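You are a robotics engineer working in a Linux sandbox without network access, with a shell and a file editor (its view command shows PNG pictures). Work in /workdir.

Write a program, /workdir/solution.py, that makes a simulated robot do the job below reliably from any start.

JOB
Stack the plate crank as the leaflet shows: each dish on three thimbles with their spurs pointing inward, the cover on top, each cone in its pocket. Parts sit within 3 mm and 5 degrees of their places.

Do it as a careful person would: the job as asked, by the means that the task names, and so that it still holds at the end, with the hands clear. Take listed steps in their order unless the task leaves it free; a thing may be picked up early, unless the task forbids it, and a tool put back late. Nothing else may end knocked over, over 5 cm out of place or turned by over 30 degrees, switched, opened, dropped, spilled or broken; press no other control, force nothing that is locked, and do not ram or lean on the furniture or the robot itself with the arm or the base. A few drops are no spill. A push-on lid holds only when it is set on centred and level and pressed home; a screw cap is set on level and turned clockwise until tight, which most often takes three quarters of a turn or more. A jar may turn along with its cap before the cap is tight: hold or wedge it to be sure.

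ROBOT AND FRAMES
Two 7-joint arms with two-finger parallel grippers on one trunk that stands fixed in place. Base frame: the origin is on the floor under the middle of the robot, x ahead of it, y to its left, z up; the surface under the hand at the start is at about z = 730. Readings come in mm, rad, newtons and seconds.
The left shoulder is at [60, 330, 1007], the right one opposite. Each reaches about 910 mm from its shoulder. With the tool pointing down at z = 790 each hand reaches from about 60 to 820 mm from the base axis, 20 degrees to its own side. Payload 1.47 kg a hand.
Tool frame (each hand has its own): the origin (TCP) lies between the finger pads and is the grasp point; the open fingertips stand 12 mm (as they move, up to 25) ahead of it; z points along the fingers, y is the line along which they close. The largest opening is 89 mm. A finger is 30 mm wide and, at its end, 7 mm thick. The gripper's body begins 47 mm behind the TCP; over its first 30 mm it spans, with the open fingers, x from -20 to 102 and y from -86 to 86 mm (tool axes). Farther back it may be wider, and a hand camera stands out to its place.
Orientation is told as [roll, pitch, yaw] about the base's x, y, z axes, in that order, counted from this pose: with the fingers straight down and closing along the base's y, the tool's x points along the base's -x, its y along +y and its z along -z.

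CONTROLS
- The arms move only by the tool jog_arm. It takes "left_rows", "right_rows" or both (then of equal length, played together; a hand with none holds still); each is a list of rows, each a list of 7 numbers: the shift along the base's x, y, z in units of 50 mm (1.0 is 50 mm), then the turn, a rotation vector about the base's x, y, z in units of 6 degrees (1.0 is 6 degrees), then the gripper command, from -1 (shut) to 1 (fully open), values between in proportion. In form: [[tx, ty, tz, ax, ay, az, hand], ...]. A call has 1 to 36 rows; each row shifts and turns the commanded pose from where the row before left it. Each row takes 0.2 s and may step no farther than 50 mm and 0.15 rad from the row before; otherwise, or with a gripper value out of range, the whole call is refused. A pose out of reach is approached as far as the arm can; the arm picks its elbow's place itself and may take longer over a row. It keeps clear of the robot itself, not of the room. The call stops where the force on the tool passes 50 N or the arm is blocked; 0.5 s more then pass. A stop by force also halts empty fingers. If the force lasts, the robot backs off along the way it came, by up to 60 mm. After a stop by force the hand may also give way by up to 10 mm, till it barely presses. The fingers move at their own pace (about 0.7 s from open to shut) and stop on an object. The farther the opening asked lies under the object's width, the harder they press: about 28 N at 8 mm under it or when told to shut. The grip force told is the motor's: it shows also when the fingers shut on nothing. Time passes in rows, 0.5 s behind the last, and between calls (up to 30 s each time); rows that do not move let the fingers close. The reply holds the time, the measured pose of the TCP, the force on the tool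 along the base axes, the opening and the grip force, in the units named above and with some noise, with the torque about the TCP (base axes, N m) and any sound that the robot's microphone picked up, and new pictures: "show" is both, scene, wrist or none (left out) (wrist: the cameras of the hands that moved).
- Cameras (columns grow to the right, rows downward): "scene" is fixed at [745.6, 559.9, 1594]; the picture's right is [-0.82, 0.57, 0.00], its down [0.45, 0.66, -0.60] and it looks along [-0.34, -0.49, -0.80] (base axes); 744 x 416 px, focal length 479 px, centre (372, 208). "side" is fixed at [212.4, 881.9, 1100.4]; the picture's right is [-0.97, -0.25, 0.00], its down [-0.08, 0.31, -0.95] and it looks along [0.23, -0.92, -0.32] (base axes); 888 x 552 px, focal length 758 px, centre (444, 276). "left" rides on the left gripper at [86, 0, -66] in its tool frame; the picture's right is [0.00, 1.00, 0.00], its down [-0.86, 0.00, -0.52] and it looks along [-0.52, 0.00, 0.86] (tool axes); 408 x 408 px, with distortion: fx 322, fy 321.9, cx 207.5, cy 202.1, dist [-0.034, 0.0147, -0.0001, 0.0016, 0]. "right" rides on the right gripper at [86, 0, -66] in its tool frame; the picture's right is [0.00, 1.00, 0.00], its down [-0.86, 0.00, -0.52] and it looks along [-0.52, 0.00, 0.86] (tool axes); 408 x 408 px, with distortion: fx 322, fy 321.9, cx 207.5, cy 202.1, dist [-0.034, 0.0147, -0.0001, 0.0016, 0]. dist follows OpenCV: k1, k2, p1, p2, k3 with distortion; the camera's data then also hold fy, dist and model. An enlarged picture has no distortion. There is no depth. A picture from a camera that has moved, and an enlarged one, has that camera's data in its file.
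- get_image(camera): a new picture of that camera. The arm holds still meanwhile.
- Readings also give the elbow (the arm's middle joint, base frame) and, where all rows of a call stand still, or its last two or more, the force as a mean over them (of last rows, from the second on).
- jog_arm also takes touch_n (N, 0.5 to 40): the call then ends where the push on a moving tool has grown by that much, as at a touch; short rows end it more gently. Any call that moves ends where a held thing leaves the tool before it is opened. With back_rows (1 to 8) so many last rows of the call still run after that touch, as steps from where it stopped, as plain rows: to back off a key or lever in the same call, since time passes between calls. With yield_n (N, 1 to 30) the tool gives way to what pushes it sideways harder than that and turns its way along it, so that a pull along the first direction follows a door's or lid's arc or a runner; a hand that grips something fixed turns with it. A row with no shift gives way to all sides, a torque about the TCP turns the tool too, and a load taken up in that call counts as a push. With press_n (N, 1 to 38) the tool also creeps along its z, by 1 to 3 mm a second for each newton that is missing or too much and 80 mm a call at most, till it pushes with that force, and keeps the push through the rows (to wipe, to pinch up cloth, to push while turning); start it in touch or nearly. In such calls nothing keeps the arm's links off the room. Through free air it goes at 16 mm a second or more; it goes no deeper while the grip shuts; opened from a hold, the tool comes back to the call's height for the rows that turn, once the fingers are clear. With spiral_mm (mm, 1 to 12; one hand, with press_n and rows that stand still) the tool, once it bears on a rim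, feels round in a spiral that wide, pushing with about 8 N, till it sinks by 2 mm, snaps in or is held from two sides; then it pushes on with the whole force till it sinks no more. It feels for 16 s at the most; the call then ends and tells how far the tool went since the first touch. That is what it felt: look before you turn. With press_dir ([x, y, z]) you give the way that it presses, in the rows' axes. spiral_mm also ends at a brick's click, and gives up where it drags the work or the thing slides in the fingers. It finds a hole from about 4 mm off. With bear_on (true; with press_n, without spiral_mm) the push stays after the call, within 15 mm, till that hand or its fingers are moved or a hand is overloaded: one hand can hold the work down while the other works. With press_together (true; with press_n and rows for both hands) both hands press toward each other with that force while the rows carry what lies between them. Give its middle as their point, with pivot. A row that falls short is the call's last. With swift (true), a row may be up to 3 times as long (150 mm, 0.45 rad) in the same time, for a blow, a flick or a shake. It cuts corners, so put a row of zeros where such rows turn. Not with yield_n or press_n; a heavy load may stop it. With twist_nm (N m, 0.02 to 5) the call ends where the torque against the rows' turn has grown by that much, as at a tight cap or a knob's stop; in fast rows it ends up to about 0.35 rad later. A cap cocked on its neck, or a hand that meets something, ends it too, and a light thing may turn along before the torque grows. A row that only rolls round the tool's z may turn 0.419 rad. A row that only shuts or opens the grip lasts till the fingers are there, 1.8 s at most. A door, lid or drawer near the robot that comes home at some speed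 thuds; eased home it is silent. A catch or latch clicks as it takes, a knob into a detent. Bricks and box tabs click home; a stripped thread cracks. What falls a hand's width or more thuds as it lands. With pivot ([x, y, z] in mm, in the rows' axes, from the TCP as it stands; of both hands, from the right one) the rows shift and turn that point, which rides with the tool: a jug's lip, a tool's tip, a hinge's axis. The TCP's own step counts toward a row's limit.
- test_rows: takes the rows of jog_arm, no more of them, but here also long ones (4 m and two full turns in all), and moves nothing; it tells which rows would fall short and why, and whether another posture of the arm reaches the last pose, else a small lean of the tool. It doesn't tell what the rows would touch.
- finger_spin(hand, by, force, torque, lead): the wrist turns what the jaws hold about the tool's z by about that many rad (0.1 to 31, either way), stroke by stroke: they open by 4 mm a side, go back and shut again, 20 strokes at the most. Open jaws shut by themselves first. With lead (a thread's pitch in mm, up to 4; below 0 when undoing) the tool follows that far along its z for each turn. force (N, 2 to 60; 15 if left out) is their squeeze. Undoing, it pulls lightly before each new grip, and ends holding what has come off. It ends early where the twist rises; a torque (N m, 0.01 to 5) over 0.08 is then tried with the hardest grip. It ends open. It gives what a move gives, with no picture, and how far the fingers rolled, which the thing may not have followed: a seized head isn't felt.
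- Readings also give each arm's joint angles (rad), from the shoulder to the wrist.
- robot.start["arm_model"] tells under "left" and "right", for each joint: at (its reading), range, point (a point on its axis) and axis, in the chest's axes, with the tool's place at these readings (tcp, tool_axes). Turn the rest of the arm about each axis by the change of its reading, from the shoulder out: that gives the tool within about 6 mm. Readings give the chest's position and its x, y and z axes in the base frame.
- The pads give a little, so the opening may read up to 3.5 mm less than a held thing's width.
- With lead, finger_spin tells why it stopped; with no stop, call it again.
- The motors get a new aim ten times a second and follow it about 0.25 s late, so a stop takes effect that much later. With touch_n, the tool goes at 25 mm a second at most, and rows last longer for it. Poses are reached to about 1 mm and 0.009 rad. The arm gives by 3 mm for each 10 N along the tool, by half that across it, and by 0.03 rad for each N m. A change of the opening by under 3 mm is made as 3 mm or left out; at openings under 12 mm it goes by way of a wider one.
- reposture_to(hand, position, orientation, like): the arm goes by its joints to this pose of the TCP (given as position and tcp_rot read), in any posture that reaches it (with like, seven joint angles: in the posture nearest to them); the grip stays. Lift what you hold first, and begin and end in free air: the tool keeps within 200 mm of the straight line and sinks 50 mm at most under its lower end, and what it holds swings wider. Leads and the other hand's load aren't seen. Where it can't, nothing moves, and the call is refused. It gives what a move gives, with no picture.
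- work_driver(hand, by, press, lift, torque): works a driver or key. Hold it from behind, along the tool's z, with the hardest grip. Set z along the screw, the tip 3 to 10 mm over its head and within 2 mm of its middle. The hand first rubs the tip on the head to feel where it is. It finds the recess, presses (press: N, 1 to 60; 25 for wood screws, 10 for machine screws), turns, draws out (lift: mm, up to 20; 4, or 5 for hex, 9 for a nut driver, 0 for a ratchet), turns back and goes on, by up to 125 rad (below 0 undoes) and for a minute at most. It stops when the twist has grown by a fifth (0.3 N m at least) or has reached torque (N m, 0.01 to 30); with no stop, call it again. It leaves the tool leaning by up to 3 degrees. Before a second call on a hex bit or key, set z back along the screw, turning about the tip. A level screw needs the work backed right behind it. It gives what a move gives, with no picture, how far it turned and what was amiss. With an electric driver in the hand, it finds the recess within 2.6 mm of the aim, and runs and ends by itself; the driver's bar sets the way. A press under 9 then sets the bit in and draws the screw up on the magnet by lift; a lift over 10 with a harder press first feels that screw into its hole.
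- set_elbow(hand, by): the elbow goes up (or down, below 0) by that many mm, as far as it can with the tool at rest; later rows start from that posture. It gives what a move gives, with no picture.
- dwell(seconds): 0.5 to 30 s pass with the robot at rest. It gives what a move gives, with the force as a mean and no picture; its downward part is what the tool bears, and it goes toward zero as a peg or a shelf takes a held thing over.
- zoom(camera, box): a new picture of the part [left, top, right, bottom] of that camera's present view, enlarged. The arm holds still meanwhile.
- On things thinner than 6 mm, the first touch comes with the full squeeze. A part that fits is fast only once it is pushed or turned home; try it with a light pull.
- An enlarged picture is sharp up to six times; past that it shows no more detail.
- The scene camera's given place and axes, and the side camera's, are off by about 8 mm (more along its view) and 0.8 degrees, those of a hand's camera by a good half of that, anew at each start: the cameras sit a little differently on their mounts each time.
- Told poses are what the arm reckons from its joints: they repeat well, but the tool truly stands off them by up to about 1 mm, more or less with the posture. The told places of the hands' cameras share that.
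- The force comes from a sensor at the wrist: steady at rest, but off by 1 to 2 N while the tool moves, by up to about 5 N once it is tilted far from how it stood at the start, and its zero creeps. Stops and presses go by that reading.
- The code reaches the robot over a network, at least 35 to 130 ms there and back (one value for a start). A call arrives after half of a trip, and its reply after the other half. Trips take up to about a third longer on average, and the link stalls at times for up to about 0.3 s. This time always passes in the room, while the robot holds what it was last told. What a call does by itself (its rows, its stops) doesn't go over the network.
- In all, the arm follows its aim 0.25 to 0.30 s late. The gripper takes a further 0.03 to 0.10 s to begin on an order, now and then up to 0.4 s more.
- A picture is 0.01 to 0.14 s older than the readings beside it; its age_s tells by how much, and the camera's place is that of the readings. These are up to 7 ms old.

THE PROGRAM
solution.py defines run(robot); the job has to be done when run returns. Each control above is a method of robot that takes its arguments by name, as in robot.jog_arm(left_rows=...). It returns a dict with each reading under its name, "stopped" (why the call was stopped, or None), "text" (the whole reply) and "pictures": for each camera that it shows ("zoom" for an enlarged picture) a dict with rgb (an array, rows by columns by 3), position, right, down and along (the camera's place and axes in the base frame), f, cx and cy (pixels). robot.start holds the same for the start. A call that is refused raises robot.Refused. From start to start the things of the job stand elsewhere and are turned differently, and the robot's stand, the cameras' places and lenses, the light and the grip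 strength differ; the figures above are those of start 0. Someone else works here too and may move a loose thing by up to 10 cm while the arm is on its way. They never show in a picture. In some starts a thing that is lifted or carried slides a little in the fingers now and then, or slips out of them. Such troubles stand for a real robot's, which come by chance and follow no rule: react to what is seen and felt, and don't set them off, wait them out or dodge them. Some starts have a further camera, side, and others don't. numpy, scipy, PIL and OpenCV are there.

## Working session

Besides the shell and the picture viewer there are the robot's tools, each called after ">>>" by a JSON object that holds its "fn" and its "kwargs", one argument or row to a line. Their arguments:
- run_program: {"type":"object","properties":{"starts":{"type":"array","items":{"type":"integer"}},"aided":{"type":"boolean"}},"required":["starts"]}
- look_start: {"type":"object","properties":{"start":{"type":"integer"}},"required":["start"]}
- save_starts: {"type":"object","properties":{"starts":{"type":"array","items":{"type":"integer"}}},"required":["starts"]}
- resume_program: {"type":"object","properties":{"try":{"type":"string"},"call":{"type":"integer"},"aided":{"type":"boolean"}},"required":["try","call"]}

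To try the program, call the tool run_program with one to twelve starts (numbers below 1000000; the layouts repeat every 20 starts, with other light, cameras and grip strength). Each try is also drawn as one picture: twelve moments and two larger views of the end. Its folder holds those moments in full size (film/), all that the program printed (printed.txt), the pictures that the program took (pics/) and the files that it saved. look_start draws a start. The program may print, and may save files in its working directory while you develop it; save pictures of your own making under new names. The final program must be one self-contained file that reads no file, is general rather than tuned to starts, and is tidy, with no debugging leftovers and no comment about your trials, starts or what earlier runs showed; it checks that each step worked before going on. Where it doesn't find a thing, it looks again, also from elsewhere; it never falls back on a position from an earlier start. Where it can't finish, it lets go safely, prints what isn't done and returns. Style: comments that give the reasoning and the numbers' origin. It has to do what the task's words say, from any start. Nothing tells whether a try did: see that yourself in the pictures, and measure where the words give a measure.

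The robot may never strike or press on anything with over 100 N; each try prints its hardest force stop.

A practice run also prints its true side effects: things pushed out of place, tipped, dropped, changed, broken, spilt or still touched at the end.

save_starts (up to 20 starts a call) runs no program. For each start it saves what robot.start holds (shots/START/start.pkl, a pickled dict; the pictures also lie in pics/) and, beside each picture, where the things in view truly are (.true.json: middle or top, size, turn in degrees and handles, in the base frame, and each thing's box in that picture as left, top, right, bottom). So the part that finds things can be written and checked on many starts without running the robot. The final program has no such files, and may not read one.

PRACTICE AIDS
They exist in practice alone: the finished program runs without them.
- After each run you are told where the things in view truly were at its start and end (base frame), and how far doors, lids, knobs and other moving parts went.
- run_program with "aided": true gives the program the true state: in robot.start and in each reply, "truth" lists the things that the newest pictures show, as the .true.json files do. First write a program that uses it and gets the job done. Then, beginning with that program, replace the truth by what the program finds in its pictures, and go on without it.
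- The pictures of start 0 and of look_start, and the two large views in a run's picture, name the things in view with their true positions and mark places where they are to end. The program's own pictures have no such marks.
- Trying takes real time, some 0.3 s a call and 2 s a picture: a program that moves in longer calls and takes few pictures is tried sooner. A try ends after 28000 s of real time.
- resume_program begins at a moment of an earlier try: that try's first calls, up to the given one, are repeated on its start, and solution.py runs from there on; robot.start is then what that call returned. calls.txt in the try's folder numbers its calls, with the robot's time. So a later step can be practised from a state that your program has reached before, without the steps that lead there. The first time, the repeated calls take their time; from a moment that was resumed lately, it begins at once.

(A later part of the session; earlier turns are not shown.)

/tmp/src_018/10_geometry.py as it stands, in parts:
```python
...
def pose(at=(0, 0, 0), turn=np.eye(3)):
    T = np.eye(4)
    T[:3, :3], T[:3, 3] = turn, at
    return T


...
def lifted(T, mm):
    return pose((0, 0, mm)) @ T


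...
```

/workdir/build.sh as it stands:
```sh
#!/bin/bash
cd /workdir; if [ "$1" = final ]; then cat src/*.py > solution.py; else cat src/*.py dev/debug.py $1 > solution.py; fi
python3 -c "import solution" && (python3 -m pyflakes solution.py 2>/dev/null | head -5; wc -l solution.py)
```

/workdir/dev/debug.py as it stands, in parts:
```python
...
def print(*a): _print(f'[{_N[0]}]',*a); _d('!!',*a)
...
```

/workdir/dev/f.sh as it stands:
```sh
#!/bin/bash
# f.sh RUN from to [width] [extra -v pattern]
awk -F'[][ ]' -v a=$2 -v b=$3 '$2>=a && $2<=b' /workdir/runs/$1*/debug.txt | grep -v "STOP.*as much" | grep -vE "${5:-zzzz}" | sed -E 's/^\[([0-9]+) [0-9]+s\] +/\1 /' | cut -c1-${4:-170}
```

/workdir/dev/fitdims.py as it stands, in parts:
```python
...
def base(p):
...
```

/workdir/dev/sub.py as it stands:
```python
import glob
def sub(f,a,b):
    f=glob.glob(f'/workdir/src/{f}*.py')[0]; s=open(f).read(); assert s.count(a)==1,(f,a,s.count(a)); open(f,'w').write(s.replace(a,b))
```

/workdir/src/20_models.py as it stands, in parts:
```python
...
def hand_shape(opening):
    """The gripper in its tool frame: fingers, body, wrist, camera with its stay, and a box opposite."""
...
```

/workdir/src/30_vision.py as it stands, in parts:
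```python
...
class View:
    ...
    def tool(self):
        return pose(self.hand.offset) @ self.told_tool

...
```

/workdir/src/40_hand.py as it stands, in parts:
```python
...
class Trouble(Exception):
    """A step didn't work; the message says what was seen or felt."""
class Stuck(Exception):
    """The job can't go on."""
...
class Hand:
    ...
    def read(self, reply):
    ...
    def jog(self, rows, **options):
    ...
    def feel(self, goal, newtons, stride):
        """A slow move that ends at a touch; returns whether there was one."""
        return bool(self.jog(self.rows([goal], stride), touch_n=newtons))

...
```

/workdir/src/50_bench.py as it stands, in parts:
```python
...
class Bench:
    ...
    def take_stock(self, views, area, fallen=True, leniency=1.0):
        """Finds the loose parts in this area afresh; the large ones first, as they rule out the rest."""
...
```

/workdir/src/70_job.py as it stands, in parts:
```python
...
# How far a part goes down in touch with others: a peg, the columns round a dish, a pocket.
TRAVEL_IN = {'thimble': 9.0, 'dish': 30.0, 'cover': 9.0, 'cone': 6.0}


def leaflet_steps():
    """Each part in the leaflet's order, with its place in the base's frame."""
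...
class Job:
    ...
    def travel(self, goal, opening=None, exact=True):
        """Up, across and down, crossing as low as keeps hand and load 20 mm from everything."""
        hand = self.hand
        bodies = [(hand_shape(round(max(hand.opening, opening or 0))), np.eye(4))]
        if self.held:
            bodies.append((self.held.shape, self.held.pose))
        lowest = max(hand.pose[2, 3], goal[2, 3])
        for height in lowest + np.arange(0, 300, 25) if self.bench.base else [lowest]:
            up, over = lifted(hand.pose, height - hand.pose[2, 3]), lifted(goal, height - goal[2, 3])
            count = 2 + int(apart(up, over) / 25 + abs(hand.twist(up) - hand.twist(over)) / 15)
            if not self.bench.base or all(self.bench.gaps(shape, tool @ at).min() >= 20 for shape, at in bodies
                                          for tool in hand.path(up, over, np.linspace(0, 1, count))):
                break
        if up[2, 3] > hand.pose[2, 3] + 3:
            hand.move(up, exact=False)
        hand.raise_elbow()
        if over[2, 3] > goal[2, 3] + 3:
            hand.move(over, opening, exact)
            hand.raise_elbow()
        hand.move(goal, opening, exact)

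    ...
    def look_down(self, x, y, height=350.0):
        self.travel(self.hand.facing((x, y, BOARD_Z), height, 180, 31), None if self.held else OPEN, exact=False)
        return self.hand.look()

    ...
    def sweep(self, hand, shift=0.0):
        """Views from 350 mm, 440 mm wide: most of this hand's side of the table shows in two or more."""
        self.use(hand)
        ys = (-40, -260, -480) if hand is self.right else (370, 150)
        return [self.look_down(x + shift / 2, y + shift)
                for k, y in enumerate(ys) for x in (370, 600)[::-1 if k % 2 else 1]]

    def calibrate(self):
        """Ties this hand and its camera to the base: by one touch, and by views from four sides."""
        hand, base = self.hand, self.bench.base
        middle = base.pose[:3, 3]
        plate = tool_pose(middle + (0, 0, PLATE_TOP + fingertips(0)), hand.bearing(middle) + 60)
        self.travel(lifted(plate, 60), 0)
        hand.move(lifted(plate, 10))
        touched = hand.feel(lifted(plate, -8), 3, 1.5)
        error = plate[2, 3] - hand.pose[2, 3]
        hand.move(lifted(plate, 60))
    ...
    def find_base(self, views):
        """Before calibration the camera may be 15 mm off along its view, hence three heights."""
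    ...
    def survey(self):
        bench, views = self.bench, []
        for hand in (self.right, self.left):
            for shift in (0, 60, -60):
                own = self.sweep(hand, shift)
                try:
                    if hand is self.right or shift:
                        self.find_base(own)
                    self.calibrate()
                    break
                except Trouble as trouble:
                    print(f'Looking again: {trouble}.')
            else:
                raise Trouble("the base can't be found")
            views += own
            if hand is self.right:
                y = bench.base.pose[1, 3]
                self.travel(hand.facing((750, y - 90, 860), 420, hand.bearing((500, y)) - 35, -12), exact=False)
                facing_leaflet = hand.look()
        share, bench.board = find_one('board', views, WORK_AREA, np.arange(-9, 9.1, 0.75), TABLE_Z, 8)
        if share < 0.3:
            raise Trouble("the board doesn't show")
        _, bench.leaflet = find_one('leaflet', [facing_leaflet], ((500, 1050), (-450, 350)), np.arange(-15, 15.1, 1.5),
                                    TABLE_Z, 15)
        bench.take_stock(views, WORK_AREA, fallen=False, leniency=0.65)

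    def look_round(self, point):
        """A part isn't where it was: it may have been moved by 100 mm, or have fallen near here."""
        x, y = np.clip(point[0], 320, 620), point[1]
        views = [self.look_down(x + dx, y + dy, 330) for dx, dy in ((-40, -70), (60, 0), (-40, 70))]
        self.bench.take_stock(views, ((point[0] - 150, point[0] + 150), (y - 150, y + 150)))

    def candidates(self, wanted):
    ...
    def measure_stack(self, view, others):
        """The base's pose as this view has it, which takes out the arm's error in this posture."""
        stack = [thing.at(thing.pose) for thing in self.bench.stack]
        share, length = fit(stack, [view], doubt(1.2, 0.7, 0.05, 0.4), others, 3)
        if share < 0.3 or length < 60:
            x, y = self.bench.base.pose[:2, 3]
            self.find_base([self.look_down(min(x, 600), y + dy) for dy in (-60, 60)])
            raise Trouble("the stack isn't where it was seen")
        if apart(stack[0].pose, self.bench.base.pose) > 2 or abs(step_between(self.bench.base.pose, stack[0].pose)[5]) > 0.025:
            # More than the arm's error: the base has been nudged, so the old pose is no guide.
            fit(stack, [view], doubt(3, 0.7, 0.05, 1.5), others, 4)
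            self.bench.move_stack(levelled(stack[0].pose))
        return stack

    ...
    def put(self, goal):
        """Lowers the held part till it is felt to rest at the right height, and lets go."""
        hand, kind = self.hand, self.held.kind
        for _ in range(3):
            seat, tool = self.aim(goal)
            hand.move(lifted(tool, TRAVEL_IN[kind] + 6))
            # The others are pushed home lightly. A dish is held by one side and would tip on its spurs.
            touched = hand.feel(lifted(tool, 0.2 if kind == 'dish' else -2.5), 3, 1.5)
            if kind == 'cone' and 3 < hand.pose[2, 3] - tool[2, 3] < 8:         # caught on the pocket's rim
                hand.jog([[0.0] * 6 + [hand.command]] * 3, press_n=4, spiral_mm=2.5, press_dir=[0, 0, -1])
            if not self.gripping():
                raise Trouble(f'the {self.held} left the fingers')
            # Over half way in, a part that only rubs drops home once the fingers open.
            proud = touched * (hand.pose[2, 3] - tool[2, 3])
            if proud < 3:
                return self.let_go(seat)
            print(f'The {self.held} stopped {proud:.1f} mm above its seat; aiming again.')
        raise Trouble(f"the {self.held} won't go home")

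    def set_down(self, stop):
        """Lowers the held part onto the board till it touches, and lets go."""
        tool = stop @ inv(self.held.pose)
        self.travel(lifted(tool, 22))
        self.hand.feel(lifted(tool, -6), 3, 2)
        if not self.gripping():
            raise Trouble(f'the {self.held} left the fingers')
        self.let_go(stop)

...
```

View /workdir/runs/023_start40/film.png

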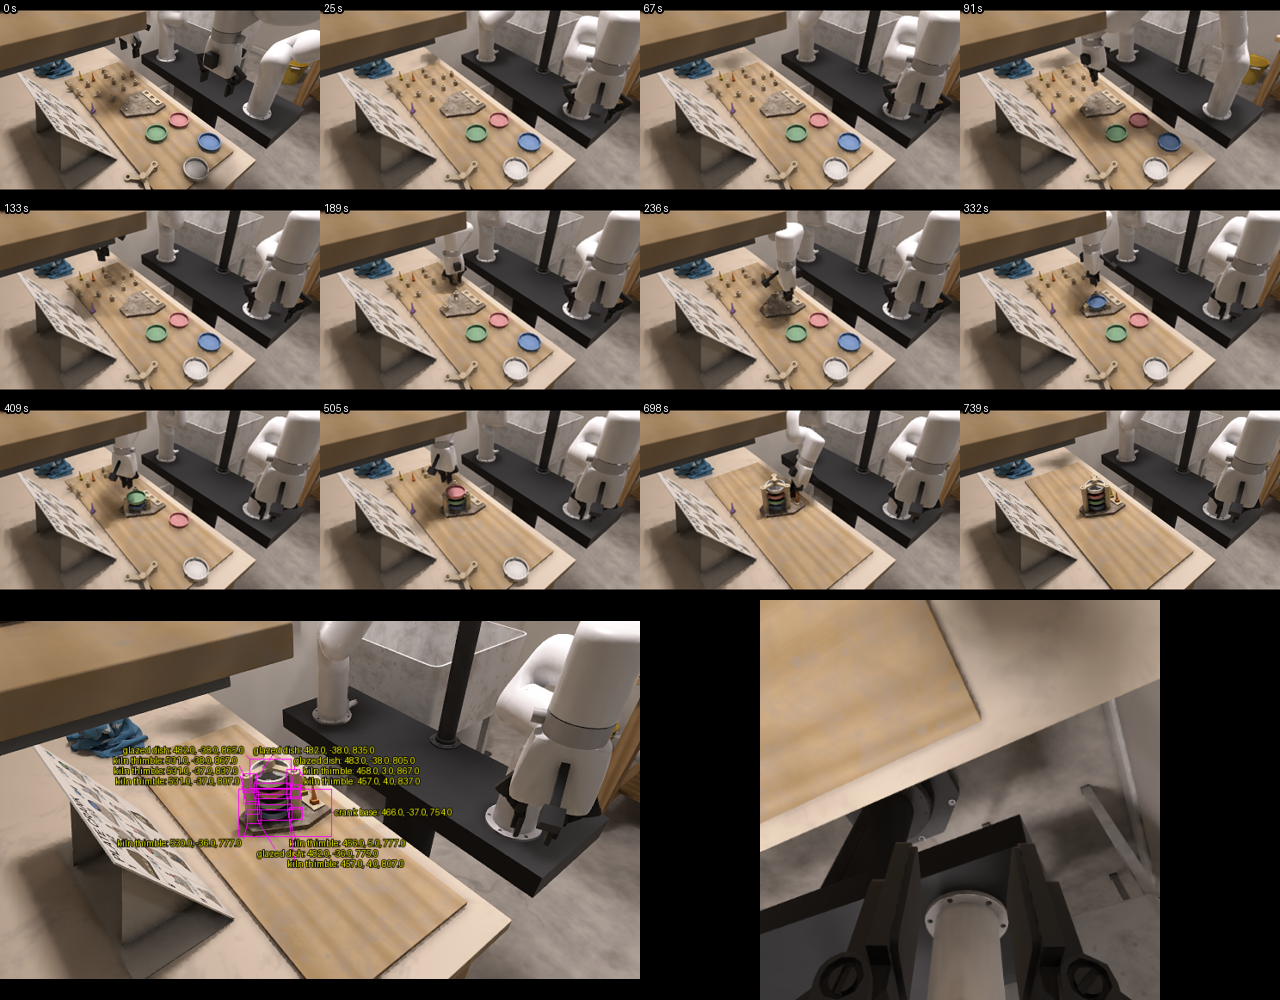

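```bash
cd /workdir && cat dev/lib.py | head -70; python3 dev/lib.py 023_start40 34,36,26 3 440
```

```text
import glob,pickle,json,sys,time,os
from PIL import Image
for _f in sorted(glob.glob('/workdir/src/*.py')): exec(compile(open(_f).read(),_f,'exec'))
def truth(s):
    t=json.load(open(glob.glob(f'/workdir/shots/{s%20}/pics/*scene.true.json')[0])); t=t if isinstance(t,list) else t.get('things',t)
    out=[]
    for o in t:
        c=np.array(o['centre']); a=o['yaw']+90
        if 'base' in o['name']: out.append(Thing('base',flat(c[0],c[1],742,a-180)@pose((-14.5,0,0))))
        elif 'thimble' in o['name']: out.append(Thing('thimble',flat(c[0],c[1],742,a)@pose((-9,0,0))))
        else: out.append(Thing('dish',flat(c[0],c[1],742,0)))
    return out
def overlay(view,things,sc=1.0,label='',others=()):
    im=cv2.resize(view.rgb,None,fx=sc,fy=sc,interpolation=cv2.INTER_CUBIC if sc>=1 else cv2.INTER_AREA)
    m=cv2.resize(view.usable,im.shape[1::-1])>.5; im[cv2.morphologyEx(m.astype(np.uint8),cv2.MORPH_GRADIENT,np.ones((2,2)))>0]=(255,0,255)
    if things:
        e=Edges(view,things,others,1.25)
        if e.count:
            for u,w in zip((view.project(e.points)+.5)*sc-.5,e.nearest(.5)[1]): cv2.circle(im,tuple(np.round(u*16).astype(int).tolist()),11,(0,255,255) if w>.3 else (255,0,0),-1,cv2.LINE_AA,4)
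    cv2.putText(im,label,(4,14),0,.45,(255,255,0),1); return im
def mont(ims,n,out='/workdir/pics/a.png'):
    ims=list(ims)
    while len(ims)%n: ims.append(0*ims[0])
    Image.fromarray(np.vstack([np.hstack(ims[i:i+n]) for i in range(0,len(ims),n)])).save(out)
def ps(T): return f'({T[0,3]:.1f},{T[1,3]:.1f},{T[2,3]:.1f}) yaw {yaw_of(T):.1f} tilt {tilt_of(T):.1f}'
class FakeHand:
    def __init__(s,d): s.__dict__.update(d); s.opening=89; s.mount_doubt=1.5; s.lens=dict(f=322); s.offset=np.array([0,0,d.get('rise',0)]) if 'offset' not in d else d['offset']; s.cast=d.get('cast',np.zeros(2))
def mkview(h,v):
    C=v['told_tool']@h.told_mount; h.pose=pose(h.offset)@v['told_tool']
    return View(h,dict(rgb=v['rgb'],f=v['f'],cx=v['centre'][0]+.5,cy=v['centre'][1]+.5,position=C[:3,3],right=C[:3,0],down=C[:3,1],along=C[:3,2]))
SURV=[22,23,24,26,27,30,31,32,34,37,38,39]
def survey(s):
    d=pickle.load(open(glob.glob(f'/workdir/runs/010_start{s}/survey.pkl')[0],'rb')); out={}
    off=d['right']['base'][:3,3]-d['left']['base'][:3,3]
    for side,n in (('right',6),('left',4)):
        h=FakeHand(d[side]['hand'])
        if side=='left':
            for v in d[side]['V']: v['told_tool']=pose(off)@v['told_tool']
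        V=[mkview(h,v) for v in d[side]['V']]; out[side]=V[:n]; out[side+'_cal']=V[n:n+4]; out[side+'_leaf']=V[-1]
    out['base']=Thing('base',d['right']['base']); out['all']=out['right']+out['left']; return out
def mosaic(views,z=750,xs=(180,850),ys=(-700,560)):
    X,Y=np.meshgrid(np.arange(xs[1],xs[0],-1.),np.arange(ys[1],ys[0],-1.),indexing='ij'); P=np.stack([X,Y,0*X+z],-1)
    best=np.full(X.shape,1e9); out=np.zeros(X.shape+(3,),np.uint8)
    for v in views:
        uv=v.project(P); d=np.where(sample(v.usable,uv)>.99,norm(P-v.camera[:3,3],axis=-1),1e10); m=d<best; out[m]=sample(v.rgb,uv)[m]; best[m]=d[m]
    return out
def load(run):
    d=pickle.load(open(glob.glob(f'/workdir/runs/{run}*/debug.pkl')[0],'rb')); d['dir']=glob.glob(f'/workdir/runs/{run}*')[0]
    d['pics']=sorted(glob.glob(d['dir']+'/pics/*_zoom.png'),key=lambda p:int(os.path.basename(p).split('_')[0]))[-len(d['views']):]; return d
def getview(d,n):
    v=dict(d['views'][n]); v['rgb']=np.array(Image.open(d['pics'][n]).convert('RGB'))
    h=FakeHand(dict(mount=v['mount'],told_mount=v['told_mount'],offset=v['offset'],cast=v['cast'])); h.opening=v['opening']; h.mount_doubt=1
    return mkview(h,v)
def show(run,ns,cols=3,size=600,raw=False):
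    d=load(run); ims=[]
    for n in ns:
        v=getview(d,n); L=[l for l in d['log'] if l[1]==n]; last={}
        for l in L: last[l[0]]=l
        things=[Thing(k,p) for l in last.values() for k,p in l[3]]
        sc=size/v.rgb.shape[0]
        if raw: ims.append(cv2.resize(v.rgb,(size,size),interpolation=cv2.INTER_AREA))
        ims.append(overlay(v,things,sc,f'v{n} '+' '.join(f'{k} {l[2]:.2f}' for k,l in last.items()))[:size,:size])
    mont(ims,cols)
if __name__=='__main__' and len(sys.argv)>2 and sys.argv[0].endswith('lib.py'):
    show(sys.argv[1],[int(a) for a in sys.argv[2].split(',')],*[int(a) for a in sys.argv[3:]])
```

View /workdir/pics/a.png

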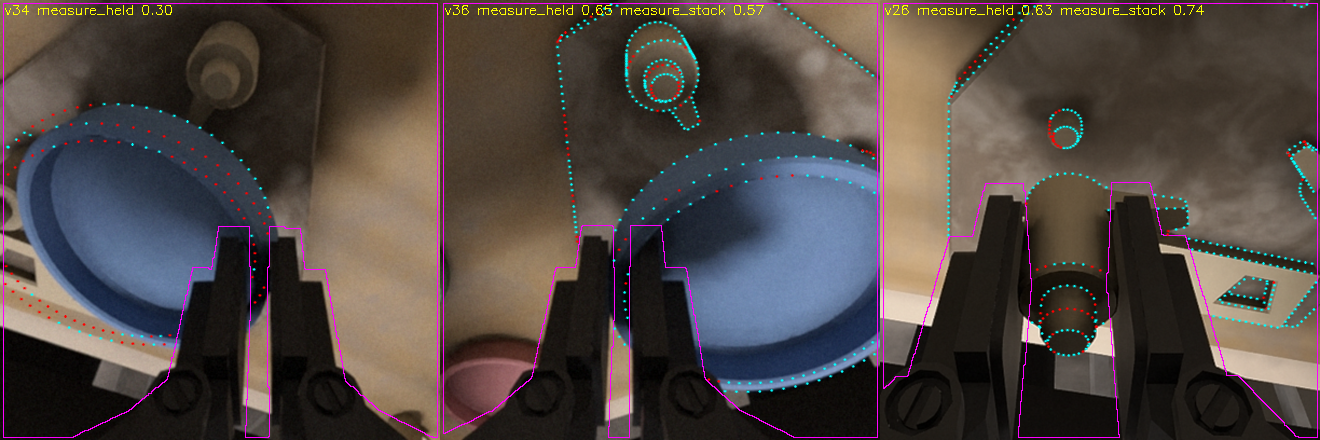

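```bash
cd /workdir && dev/f.sh 023_start50 370 430 170 "n27|fingers"; echo; dev/f.sh 023_start52 355 385 170 "n27"; echo; dev/f.sh 023_start66 420 450 170 "n27|fingers"; echo; dev/f.sh 023_start67 0 130 150 "n27|fingers|stock"
```

```text
371 sight v72 white dish q0.93 (422.0,371.4,742.1) y-30.0 t0.2 d(-1.1,-0.1,0.6|0.7,1.3,-0.0) n1
373 feel False d(0.3,0.2,-0.2|-0.1,-0.1,-0.1) [-1.6 -0.2  0.6] 24.8
379 measure_held v73 white dish q0.89 (470.1,-8.5,902.0) y179.1 t0.3 d(-0.7,0.1,-0.1|-0.2,-0.1,-0.0) n1
379 measure_stack v73 base q0.70 L2155 (470.0,-9.5,742.6) y179.1 t0.0 d(0.1,-0.3,0.6|0.0,0.0,0.1)
381 feel True d(0.9,-0.3,6.0|0.1,-0.2,0.1) [-1.6  0.   0.7] 7.2
381 !! The white dish stopped 6.2 mm above its seat; aiming again.
383 measure_held v74 white dish q0.66 (468.5,-9.7,899.1) y179.1 t1.8 d(0.7,0.7,3.2|0.5,-2.0,0.0) n1
383 measure_held v74 white dish q0.88 (469.2,-8.6,895.6) y179.1 t1.0 d(-0.0,-0.0,0.0|-0.0,-0.0,-0.0) n1
383 measure_stack v74 base q0.70 L2171 (469.9,-9.4,742.3) y179.1 t0.0 d(-0.1,-0.2,0.3|0.0,0.0,0.1)
385 measure_held v75 white dish q0.84 (469.4,-9.3,902.9) y179.1 t0.3 d(-0.1,-0.0,0.1|-0.0,-0.1,-0.0) n1
385 measure_stack v75 base q0.70 L2058 (470.1,-9.6,742.5) y179.1 t0.0 d(0.2,-0.4,0.5|-0.0,0.0,0.1)
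387 feel False d(0.1,-0.3,-0.0|-0.1,0.3,0.0) [-1.5 -0.1  0.4] 7.2
390 measure_stack v76 base q0.69 L1914 (470.3,-9.6,742.4) y179.1 t0.0 d(0.4,-0.5,0.4|-0.0,-0.0,0.1)
390 check v76 white dish q0.89 (470.4,-10.1,857.0) y179.1 t0.2 d(0.1,-0.5,-0.4|0.1,-0.2,0.0) n1
391 plan cover (607.0,279.7,737.0) y106.6 t9.5 left cost 0.1 to (469.9,-9.2,878.0) y59.0 t0.0 L9/0 w24 az-105 lean0 at[ 0.  0. 36.] tw 7/-6 0.1s
394 sight v77 cover q0.74 (606.4,279.3,737.8) y106.7 t9.4 d(-0.6,-0.5,0.9|-0.8,0.1,0.1) n1
396 feel False d(-0.2,0.3,0.5|0.0,0.4,-0.1) [-1.9 -0.2  0.4] 40.3
399 STOP stopped in row 4 (left hand): the held thing left the tool; the commanded pose is now the measured one [([611.8, 277.8, 918.6], 0.0)]
399 !! Trying again: the left hand ended 40 mm from its goal (stopped in row 4 (left hand): the held thing left the tool; the commanded pose is now the measured one).
406 stock 1s purple cone [534. -81. 743.], orange cone [ 320. -435.  742.], yellow cone [ 360. -437.  742.], cover [611. 280. 737.] t9
407 plan cover (611.0,280.0,737.0) y110.2 t8.7 left cost 0.1 to (469.9,-9.2,878.0) y179.0 t0.0 L9/0 w24 az-120 lean0 at[ 0.  0. 36.] tw -4/99 0.1s
410 sight v81 cover q0.74 (610.0,279.9,737.0) y110.2 t8.9 d(-0.9,-0.1,-0.0|-0.1,0.2,0.0) n1
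412 feel False d(-0.5,-0.1,0.2|-0.2,0.2,0.2) [-1.5 -0.3  0.9] 40.3
417 measure_held v82 cover q0.69 (469.9,-9.7,923.4) y178.7 t0.1 d(-0.3,0.2,-0.3|0.1,0.0,0.0) n1
417 measure_stack v82 base q0.51 L2464 (470.5,-9.6,742.7) y178.9 t0.1 d(0.6,-0.5,0.7|0.1,0.0,-0.1)
419 feel True d(0.7,0.3,2.2|-0.1,0.0,0.1) [-1.8 -0.5  1.2] 25.6
422 measure_stack v83 base q0.54 L2203 (470.1,-9.5,742.2) y179.0 t0.1 d(0.1,-0.3,0.2|0.1,0.0,0.0)
422 check v83 cover q0.69 (470.8,-9.8,878.0) y179.1 t0.4 d(0.6,-0.0,-0.2|0.1,0.2,0.1) n1
425 plan orange cone (319.6,-434.6,742.0) y-91.0 t0.0 right cost 7.0 to (385.7,36.3,758.0) y179.0 t0.0 L8/8 w21 az-17 lean-8 at[17. -3. 34.] tw -83/112 0.6s
428 sight v84 orange cone q0.89 (319.9,-433.4,741.9) y-93.8 t0.1 d(0.3,1.2,-0.1|0.1,0.0,-2.8) n18
430 feel False d(-0.4,-0.1,0.3|-0.0,-0.0,-0.1) [ 0.   0.3 -0.1] 32.8

356 plan cover (604.3,165.0,733.1) y41.3 t1.7 left cost 0.7 to (337.3,-111.8,878.0) y-93.5 t0.0 L2/0 w24 az-45 lean0 at[ 0.  0. 36.] tw 13/-81 0.2s
360 sight v67 cover q0.67 (604.3,163.8,736.7) y41.1 t8.8 d(-0.0,-1.2,3.6|-4.9,5.3,-0.2) n1
362 feel False d(0.3,0.1,0.4|0.0,0.2,0.0) [0.3 0.1 0. ] 40.3
363 fingers 0 25.5 [ 0.4 -0.1 -0.1]
364 STOP stopped in row 2 (left hand): the held thing left the tool; the commanded pose is now the measured one [([607.7, 167.8, 797.3], 0.0)]
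364 !! Trying again: the left hand ended 1 mm from its goal (stopped in row 2 (left hand): the held thing left the tool; the commanded pose is now the measured one).
371 stock 1s orange cone [ 538. -440.  743.], yellow cone [ 536. -511.  742.], purple cone [ 581. -512.  730.], cover [606. 164. 736.] t9
372 plan cover (605.8,163.6,736.1) y39.3 t8.5 left cost 0.1 to (337.3,-111.8,878.0) y-93.5 t0.0 L9/0 w24 az-45 lean0 at[ 0.  0. 36.] tw 11/-81 0.1s
375 sight v71 cover q0.69 (605.2,162.7,736.4) y39.3 t8.7 d(-0.6,-0.8,0.3|-0.2,0.1,0.0) n1
377 feel False d(0.4,0.1,0.4|-0.1,0.1,-0.1) [0.6 0.  0.1] 40.9
378 fingers 0 25.5 [ 0.4  0.  -0.1]
382 measure_held v72 cover q0.65 (336.2,-111.2,922.9) y-93.4 t0.6 d(0.4,0.1,0.1|-0.0,0.4,-0.1) n1
382 measure_stack v72 base q0.61 L2198 (337.1,-111.8,741.9) y-93.9 t0.1 d(-0.2,0.0,-0.1|-0.1,0.1,-0.4)
384 feel True d(0.4,0.3,2.8|0.1,-0.1,0.1) [ 0.1 -0.1  0.3] 25.5
385 fingers 34 34.8 [ 0.2 -0.3  0.1]

420 sight v76 purple cone q0.82 (631.5,-143.3,729.9) y47.9 t0.2 d(-0.2,1.0,-0.1|-0.1,0.2,2.7) n18
422 feel False d(0.5,-0.1,0.9|0.2,-0.1,0.1) [-1.1  1.   0.1] 25.6
427 feel True d(1.0,0.9,5.8|-0.2,-0.0,-0.2) [-1.   1.3  0.2] 10.8
432 plan purple cone (575.2,-160.3,742.0) y180.0 t0.0 left cost 8.0 to (346.0,-129.5,758.0) y-179.7 t0.0 L8/8 w21 az17 lean-8 at[17.  3. 34.] tw -118/-103 2.6s
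433 !! Trying again: the left hand ended 4 mm from its goal (out of reach).
434 plan purple cone (575.2,-160.3,742.0) y180.0 t0.0 left cost 7.3 to (346.0,-129.5,758.0) y-179.7 t0.0 L8/8 w21 az17 lean-8 at[17.  3. 34.] tw -118/-103 2.7s
437 sight v77 purple cone q0.84 (576.6,-158.8,742.1) y179.4 t0.1 d(1.4,1.5,0.1|0.1,-0.0,-0.6) n18
439 feel False d(0.2,-0.4,0.3|0.0,-0.2,0.2) [ 0.4 -0.4  0.8] 31.6
445 measure_held v78 purple cone q0.68 (347.1,-128.7,803.5) y179.9 t0.4 d(-0.8,-0.0,-0.1|0.0,-0.5,-0.0) n1
445 measure_stack v78 base q0.58 L1543 (431.1,-85.1,742.6) y179.9 t0.0 d(0.2,0.0,0.6|0.0,-0.0,-0.3)
447 feel True d(0.9,-0.2,1.8|-0.0,0.1,0.0) [ 1.  -0.3  1.2] 20.8
450 measure_stack v79 base q0.68 L987 (432.2,-85.3,741.3) y179.9 t0.0 d(1.4,-0.2,-0.7|-0.0,-0.0,-0.4)
450 check v79 purple cone q0.76 (346.5,-129.1,757.7) y-179.7 t0.3 d(-0.6,-0.0,0.4|-0.1,0.3,0.5) n1
450 !! The crank is stacked.

19 find_one v0 base q0.58 L3743 (544.7,-77.1,754.0) y94.3 t0.0 d(-1.3,-1.1,0.0|-0.0,0.0,-0.7)
23 feel True d(0.4,0.4,6.8|0.1,-0.0,0.2) [-0.3  0.1  0.2] 0.0
39 calibrate v6 base q0.69 L6246 (542.3,-73.9,742.0) y93.9 t0.1 d(-2.5,3.2,0.0|-0.1,-0.0,-0.5)
59 feel True d(0.3,0.0,7.4|-0.1,0.2,0.2) [ 0.  -0.3  0.5] 0.0
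73 calibrate v15 base q0.14 L6512 (537.2,-78.8,742.0) y95.7 t0.0 d(-5.1,-4.9,-0.0|0.0,0.0,1.8)
73 !! Looking again: the views of the base disagree.
83 !! Looking again: the base doesn't show.
92 find_one v23 base q0.76 L2194 (516.5,-120.4,742.0) y94.1 t0.0 d(-1.5,-0.4,0.0|0.0,0.0,-0.9)
92 find_one v23 base q0.60 L2140 (520.4,-124.0,730.0) y94.1 t0.0 d(-1.6,-0.0,0.0|0.0,0.0,-0.9)
92 find_one v23 base q0.64 L2130 (515.1,-116.5,754.0) y93.9 t0.0 d(1.1,-0.5,-0.0|-0.0,-0.0,-1.1)
97 feel True d(0.1,0.1,7.9|-0.1,-0.0,-0.1) [ 0.  -0.1  0.4] 0.0
111 calibrate v27 base q0.72 L6650 (517.1,-118.3,742.0) y94.3 t0.0 d(0.6,2.0,0.0|0.0,0.0,0.2)
111 find_one v0 board q0.64 L4744 (500.6,-85.9,730.0) y-0.1 t0.0 d(-1.4,-1.9,-0.0|-0.0,-0.0,-0.9)
111 find_one v0 board q0.50 L5643 (500.8,-16.0,730.0) y-0.1 t0.0 d(-1.2,0.0,-0.0|-0.0,-0.0,0.6)
111 find_one v10 leaflet q0.65 L1458 (712.1,-96.3,730.1) y-0.9 t0.0 d(0.1,-2.3,0.1|-0.0,-0.0,0.6)
112 plan thimble (402.4,-133.9,742.2) y-96.4 t0.1 left cost 0.5 to (464.4,-95.0,758.0) y-25.9 t0.0 L0/0 w22 az-60 lean0 at[ 0.  0. 37.] tw -103/-39 0.
116 sight v31 thimble q0.81 (401.4,-135.9,742.3) y-96.5 t0.0 d(-0.9,-1.9,0.3|0.0,0.0,-0.1) n18
118 feel False d(-0.2,-0.6,0.3|0.3,0.1,-0.2) [0.1 0.  0.2] 35.9
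123 measure_held v32 thimble q0.68 (464.5,-95.6,803.0) y-25.8 t0.1 d(-0.1,0.1,-0.2|0.0,-0.0,-0.1) n1
123 measure_stack v32 base q0.76 L444 (516.4,-120.2,742.0) y94.4 t0.0 d(-0.2,0.1,0.0|-0.0,-0.0,0.3)
125 feel True d(0.5,-0.7,3.1|-0.1,0.1,0.1) [-0.2  0.1  0.6] 21.8
128 measure_stack v33 base q0.84 L428 (516.5,-120.3,742.2) y94.3 t0.0 d(-0.1,0.0,0.2|-0.0,-0.0,0.1)
128 check v33 thimble q0.67 (464.6,-95.7,758.6) y-25.8 t0.1 d(0.4,-0.6,0.4|-0.1,0.0,-0.1) n1
```

```bash
cd /workdir && grep -c SPIRAL runs/023*/debug.txt | tr '\n' ' '; cat > /tmp/e.py <<'E'
exec(open('dev/sub.py').read())
sub('70','''            if kind == 'cone' and 3 < hand.pose[2, 3] - tool[2, 3] < 8:         # caught on the pocket's rim
                hand.jog([[0.0] * 6 + [hand.command]] * 3, press_n=4, spiral_mm=2.5, press_dir=[0, 0, -1])
''','''            caught = 3 < hand.pose[2, 3] - tool[2, 3] < 7.5
            if caught and kind == 'cone':           # on the pocket's rim: feel round for the pocket
                hand.jog([[0.0] * 6 + [hand.command]] * 3, press_n=4, spiral_mm=2.5, press_dir=[0, 0, -1])
            elif caught and kind != 'dish':         # on a peg's taper, which centres it under a firmer push
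                hand.feel(lifted(tool, -4), 8, 1.5)
''')
sub('70','''        """Up, across and down, crossing as low as keeps hand and load 20 mm from everything."""
        hand = self.hand
        bodies = [(hand_shape(round(max(hand.opening, opening or 0))), np.eye(4))]
        if self.held:
            bodies.append((self.held.shape, self.held.pose))
''','''        """Up, across and down, crossing as low as keeps hand and load 20 mm from everything."""
        hand = self.hand
        bodies = [(hand_shape(round(max(hand.opening, opening or 0))), np.eye(4))]
        if self.held:
            bodies += [(self.held.shape, pose((0, 0, sag)) @ self.held.pose) for sag in (0, SAG[self.held.kind])]
''')
sub('70','''TRAVEL_IN = {'thimble': 9.0, 'dish': 30.0, 'cover': 9.0, 'cone': 6.0}
''','''TRAVEL_IN = {'thimble': 9.0, 'dish': 30.0, 'cover': 9.0, 'cone': 6.0}
# How much lower a part may hang after sliding in the fingers; a dish then tips about its wall.
SAG = {'thimble': 8.0, 'dish': 35.0, 'cover': 8.0, 'cone': 8.0}
''')
sub('70','''        self.travel(lifted(tool, 22))
''','''        self.travel(lifted(tool, 12 + SAG[self.held.kind]))
''')
sub('70','''            x, y = self.bench.base.pose[:2, 3]
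            self.find_base([self.look_down(min(x, 600), y + dy) for dy in (-60, 60)])
''','''            self.find_base(self.views_round(self.bench.base.middle))
''')
sub('70','''            for shift in (0, 60, -60):
                own = self.sweep(hand, shift)
                try:
                    if hand is self.right or shift:
                        self.find_base(own)
                    self.calibrate()
                    break
                except Trouble as trouble:
                    print(f'Looking again: {trouble}.')
            else:
                raise Trouble("the base can't be found")
            views += own
''','''            views += self.sweep(hand)
            for shift in (0, 60, -60, 30):
                try:
                    if not bench.base:
                        self.find_base(self.sweep(hand, shift) if shift else views)
                    elif shift:
                        self.find_base(self.views_round(bench.base.middle + (shift / 2, 0, 0)))
                    self.calibrate()
                    break
                except Trouble as trouble:
                    print(f'Looking again: {trouble}.')
            else:
                raise Stuck("the base can't be found")
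''')
sub('70','''    def look_round(self, point):
        """A part isn't where it was: it may have been moved by 100 mm, or have fallen near here."""
        x, y = np.clip(point[0], 320, 620), point[1]
        views = [self.look_down(x + dx, y + dy, 330) for dx, dy in ((-40, -70), (60, 0), (-40, 70))]
        self.bench.take_stock(views, ((point[0] - 150, point[0] + 150), (y - 150, y + 150)))
''','''    def look_round(self, point):
        """A part isn't where it was: it may have been moved by 100 mm, or have fallen near here."""
        self.bench.take_stock(self.views_round(point), [(middle - 150, middle + 150) for middle in point[:2]])
''')
sub('70','''    def calibrate(self):
''','''    def views_round(self, point):
        x, y = np.clip(point[0], 320, 620), point[1]
        return [self.look_down(x + dx, y + dy, 330) for dx, dy in ((-40, -70), (60, 0), (-40, 70))]

    def calibrate(self):
''')
E
python3 /tmp/e.py && ./build.sh
```

```text
runs/023_start40/debug.txt:2 runs/023_start43/debug.txt:1 runs/023_start50/debug.txt:2 runs/023_start52/debug.txt:1 runs/023_start64/debug.txt:1 runs/023_start66/debug.txt:0 runs/023_start67/debug.txt:2 runs/023_start78/debug.txt:1 1556 solution.py
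```

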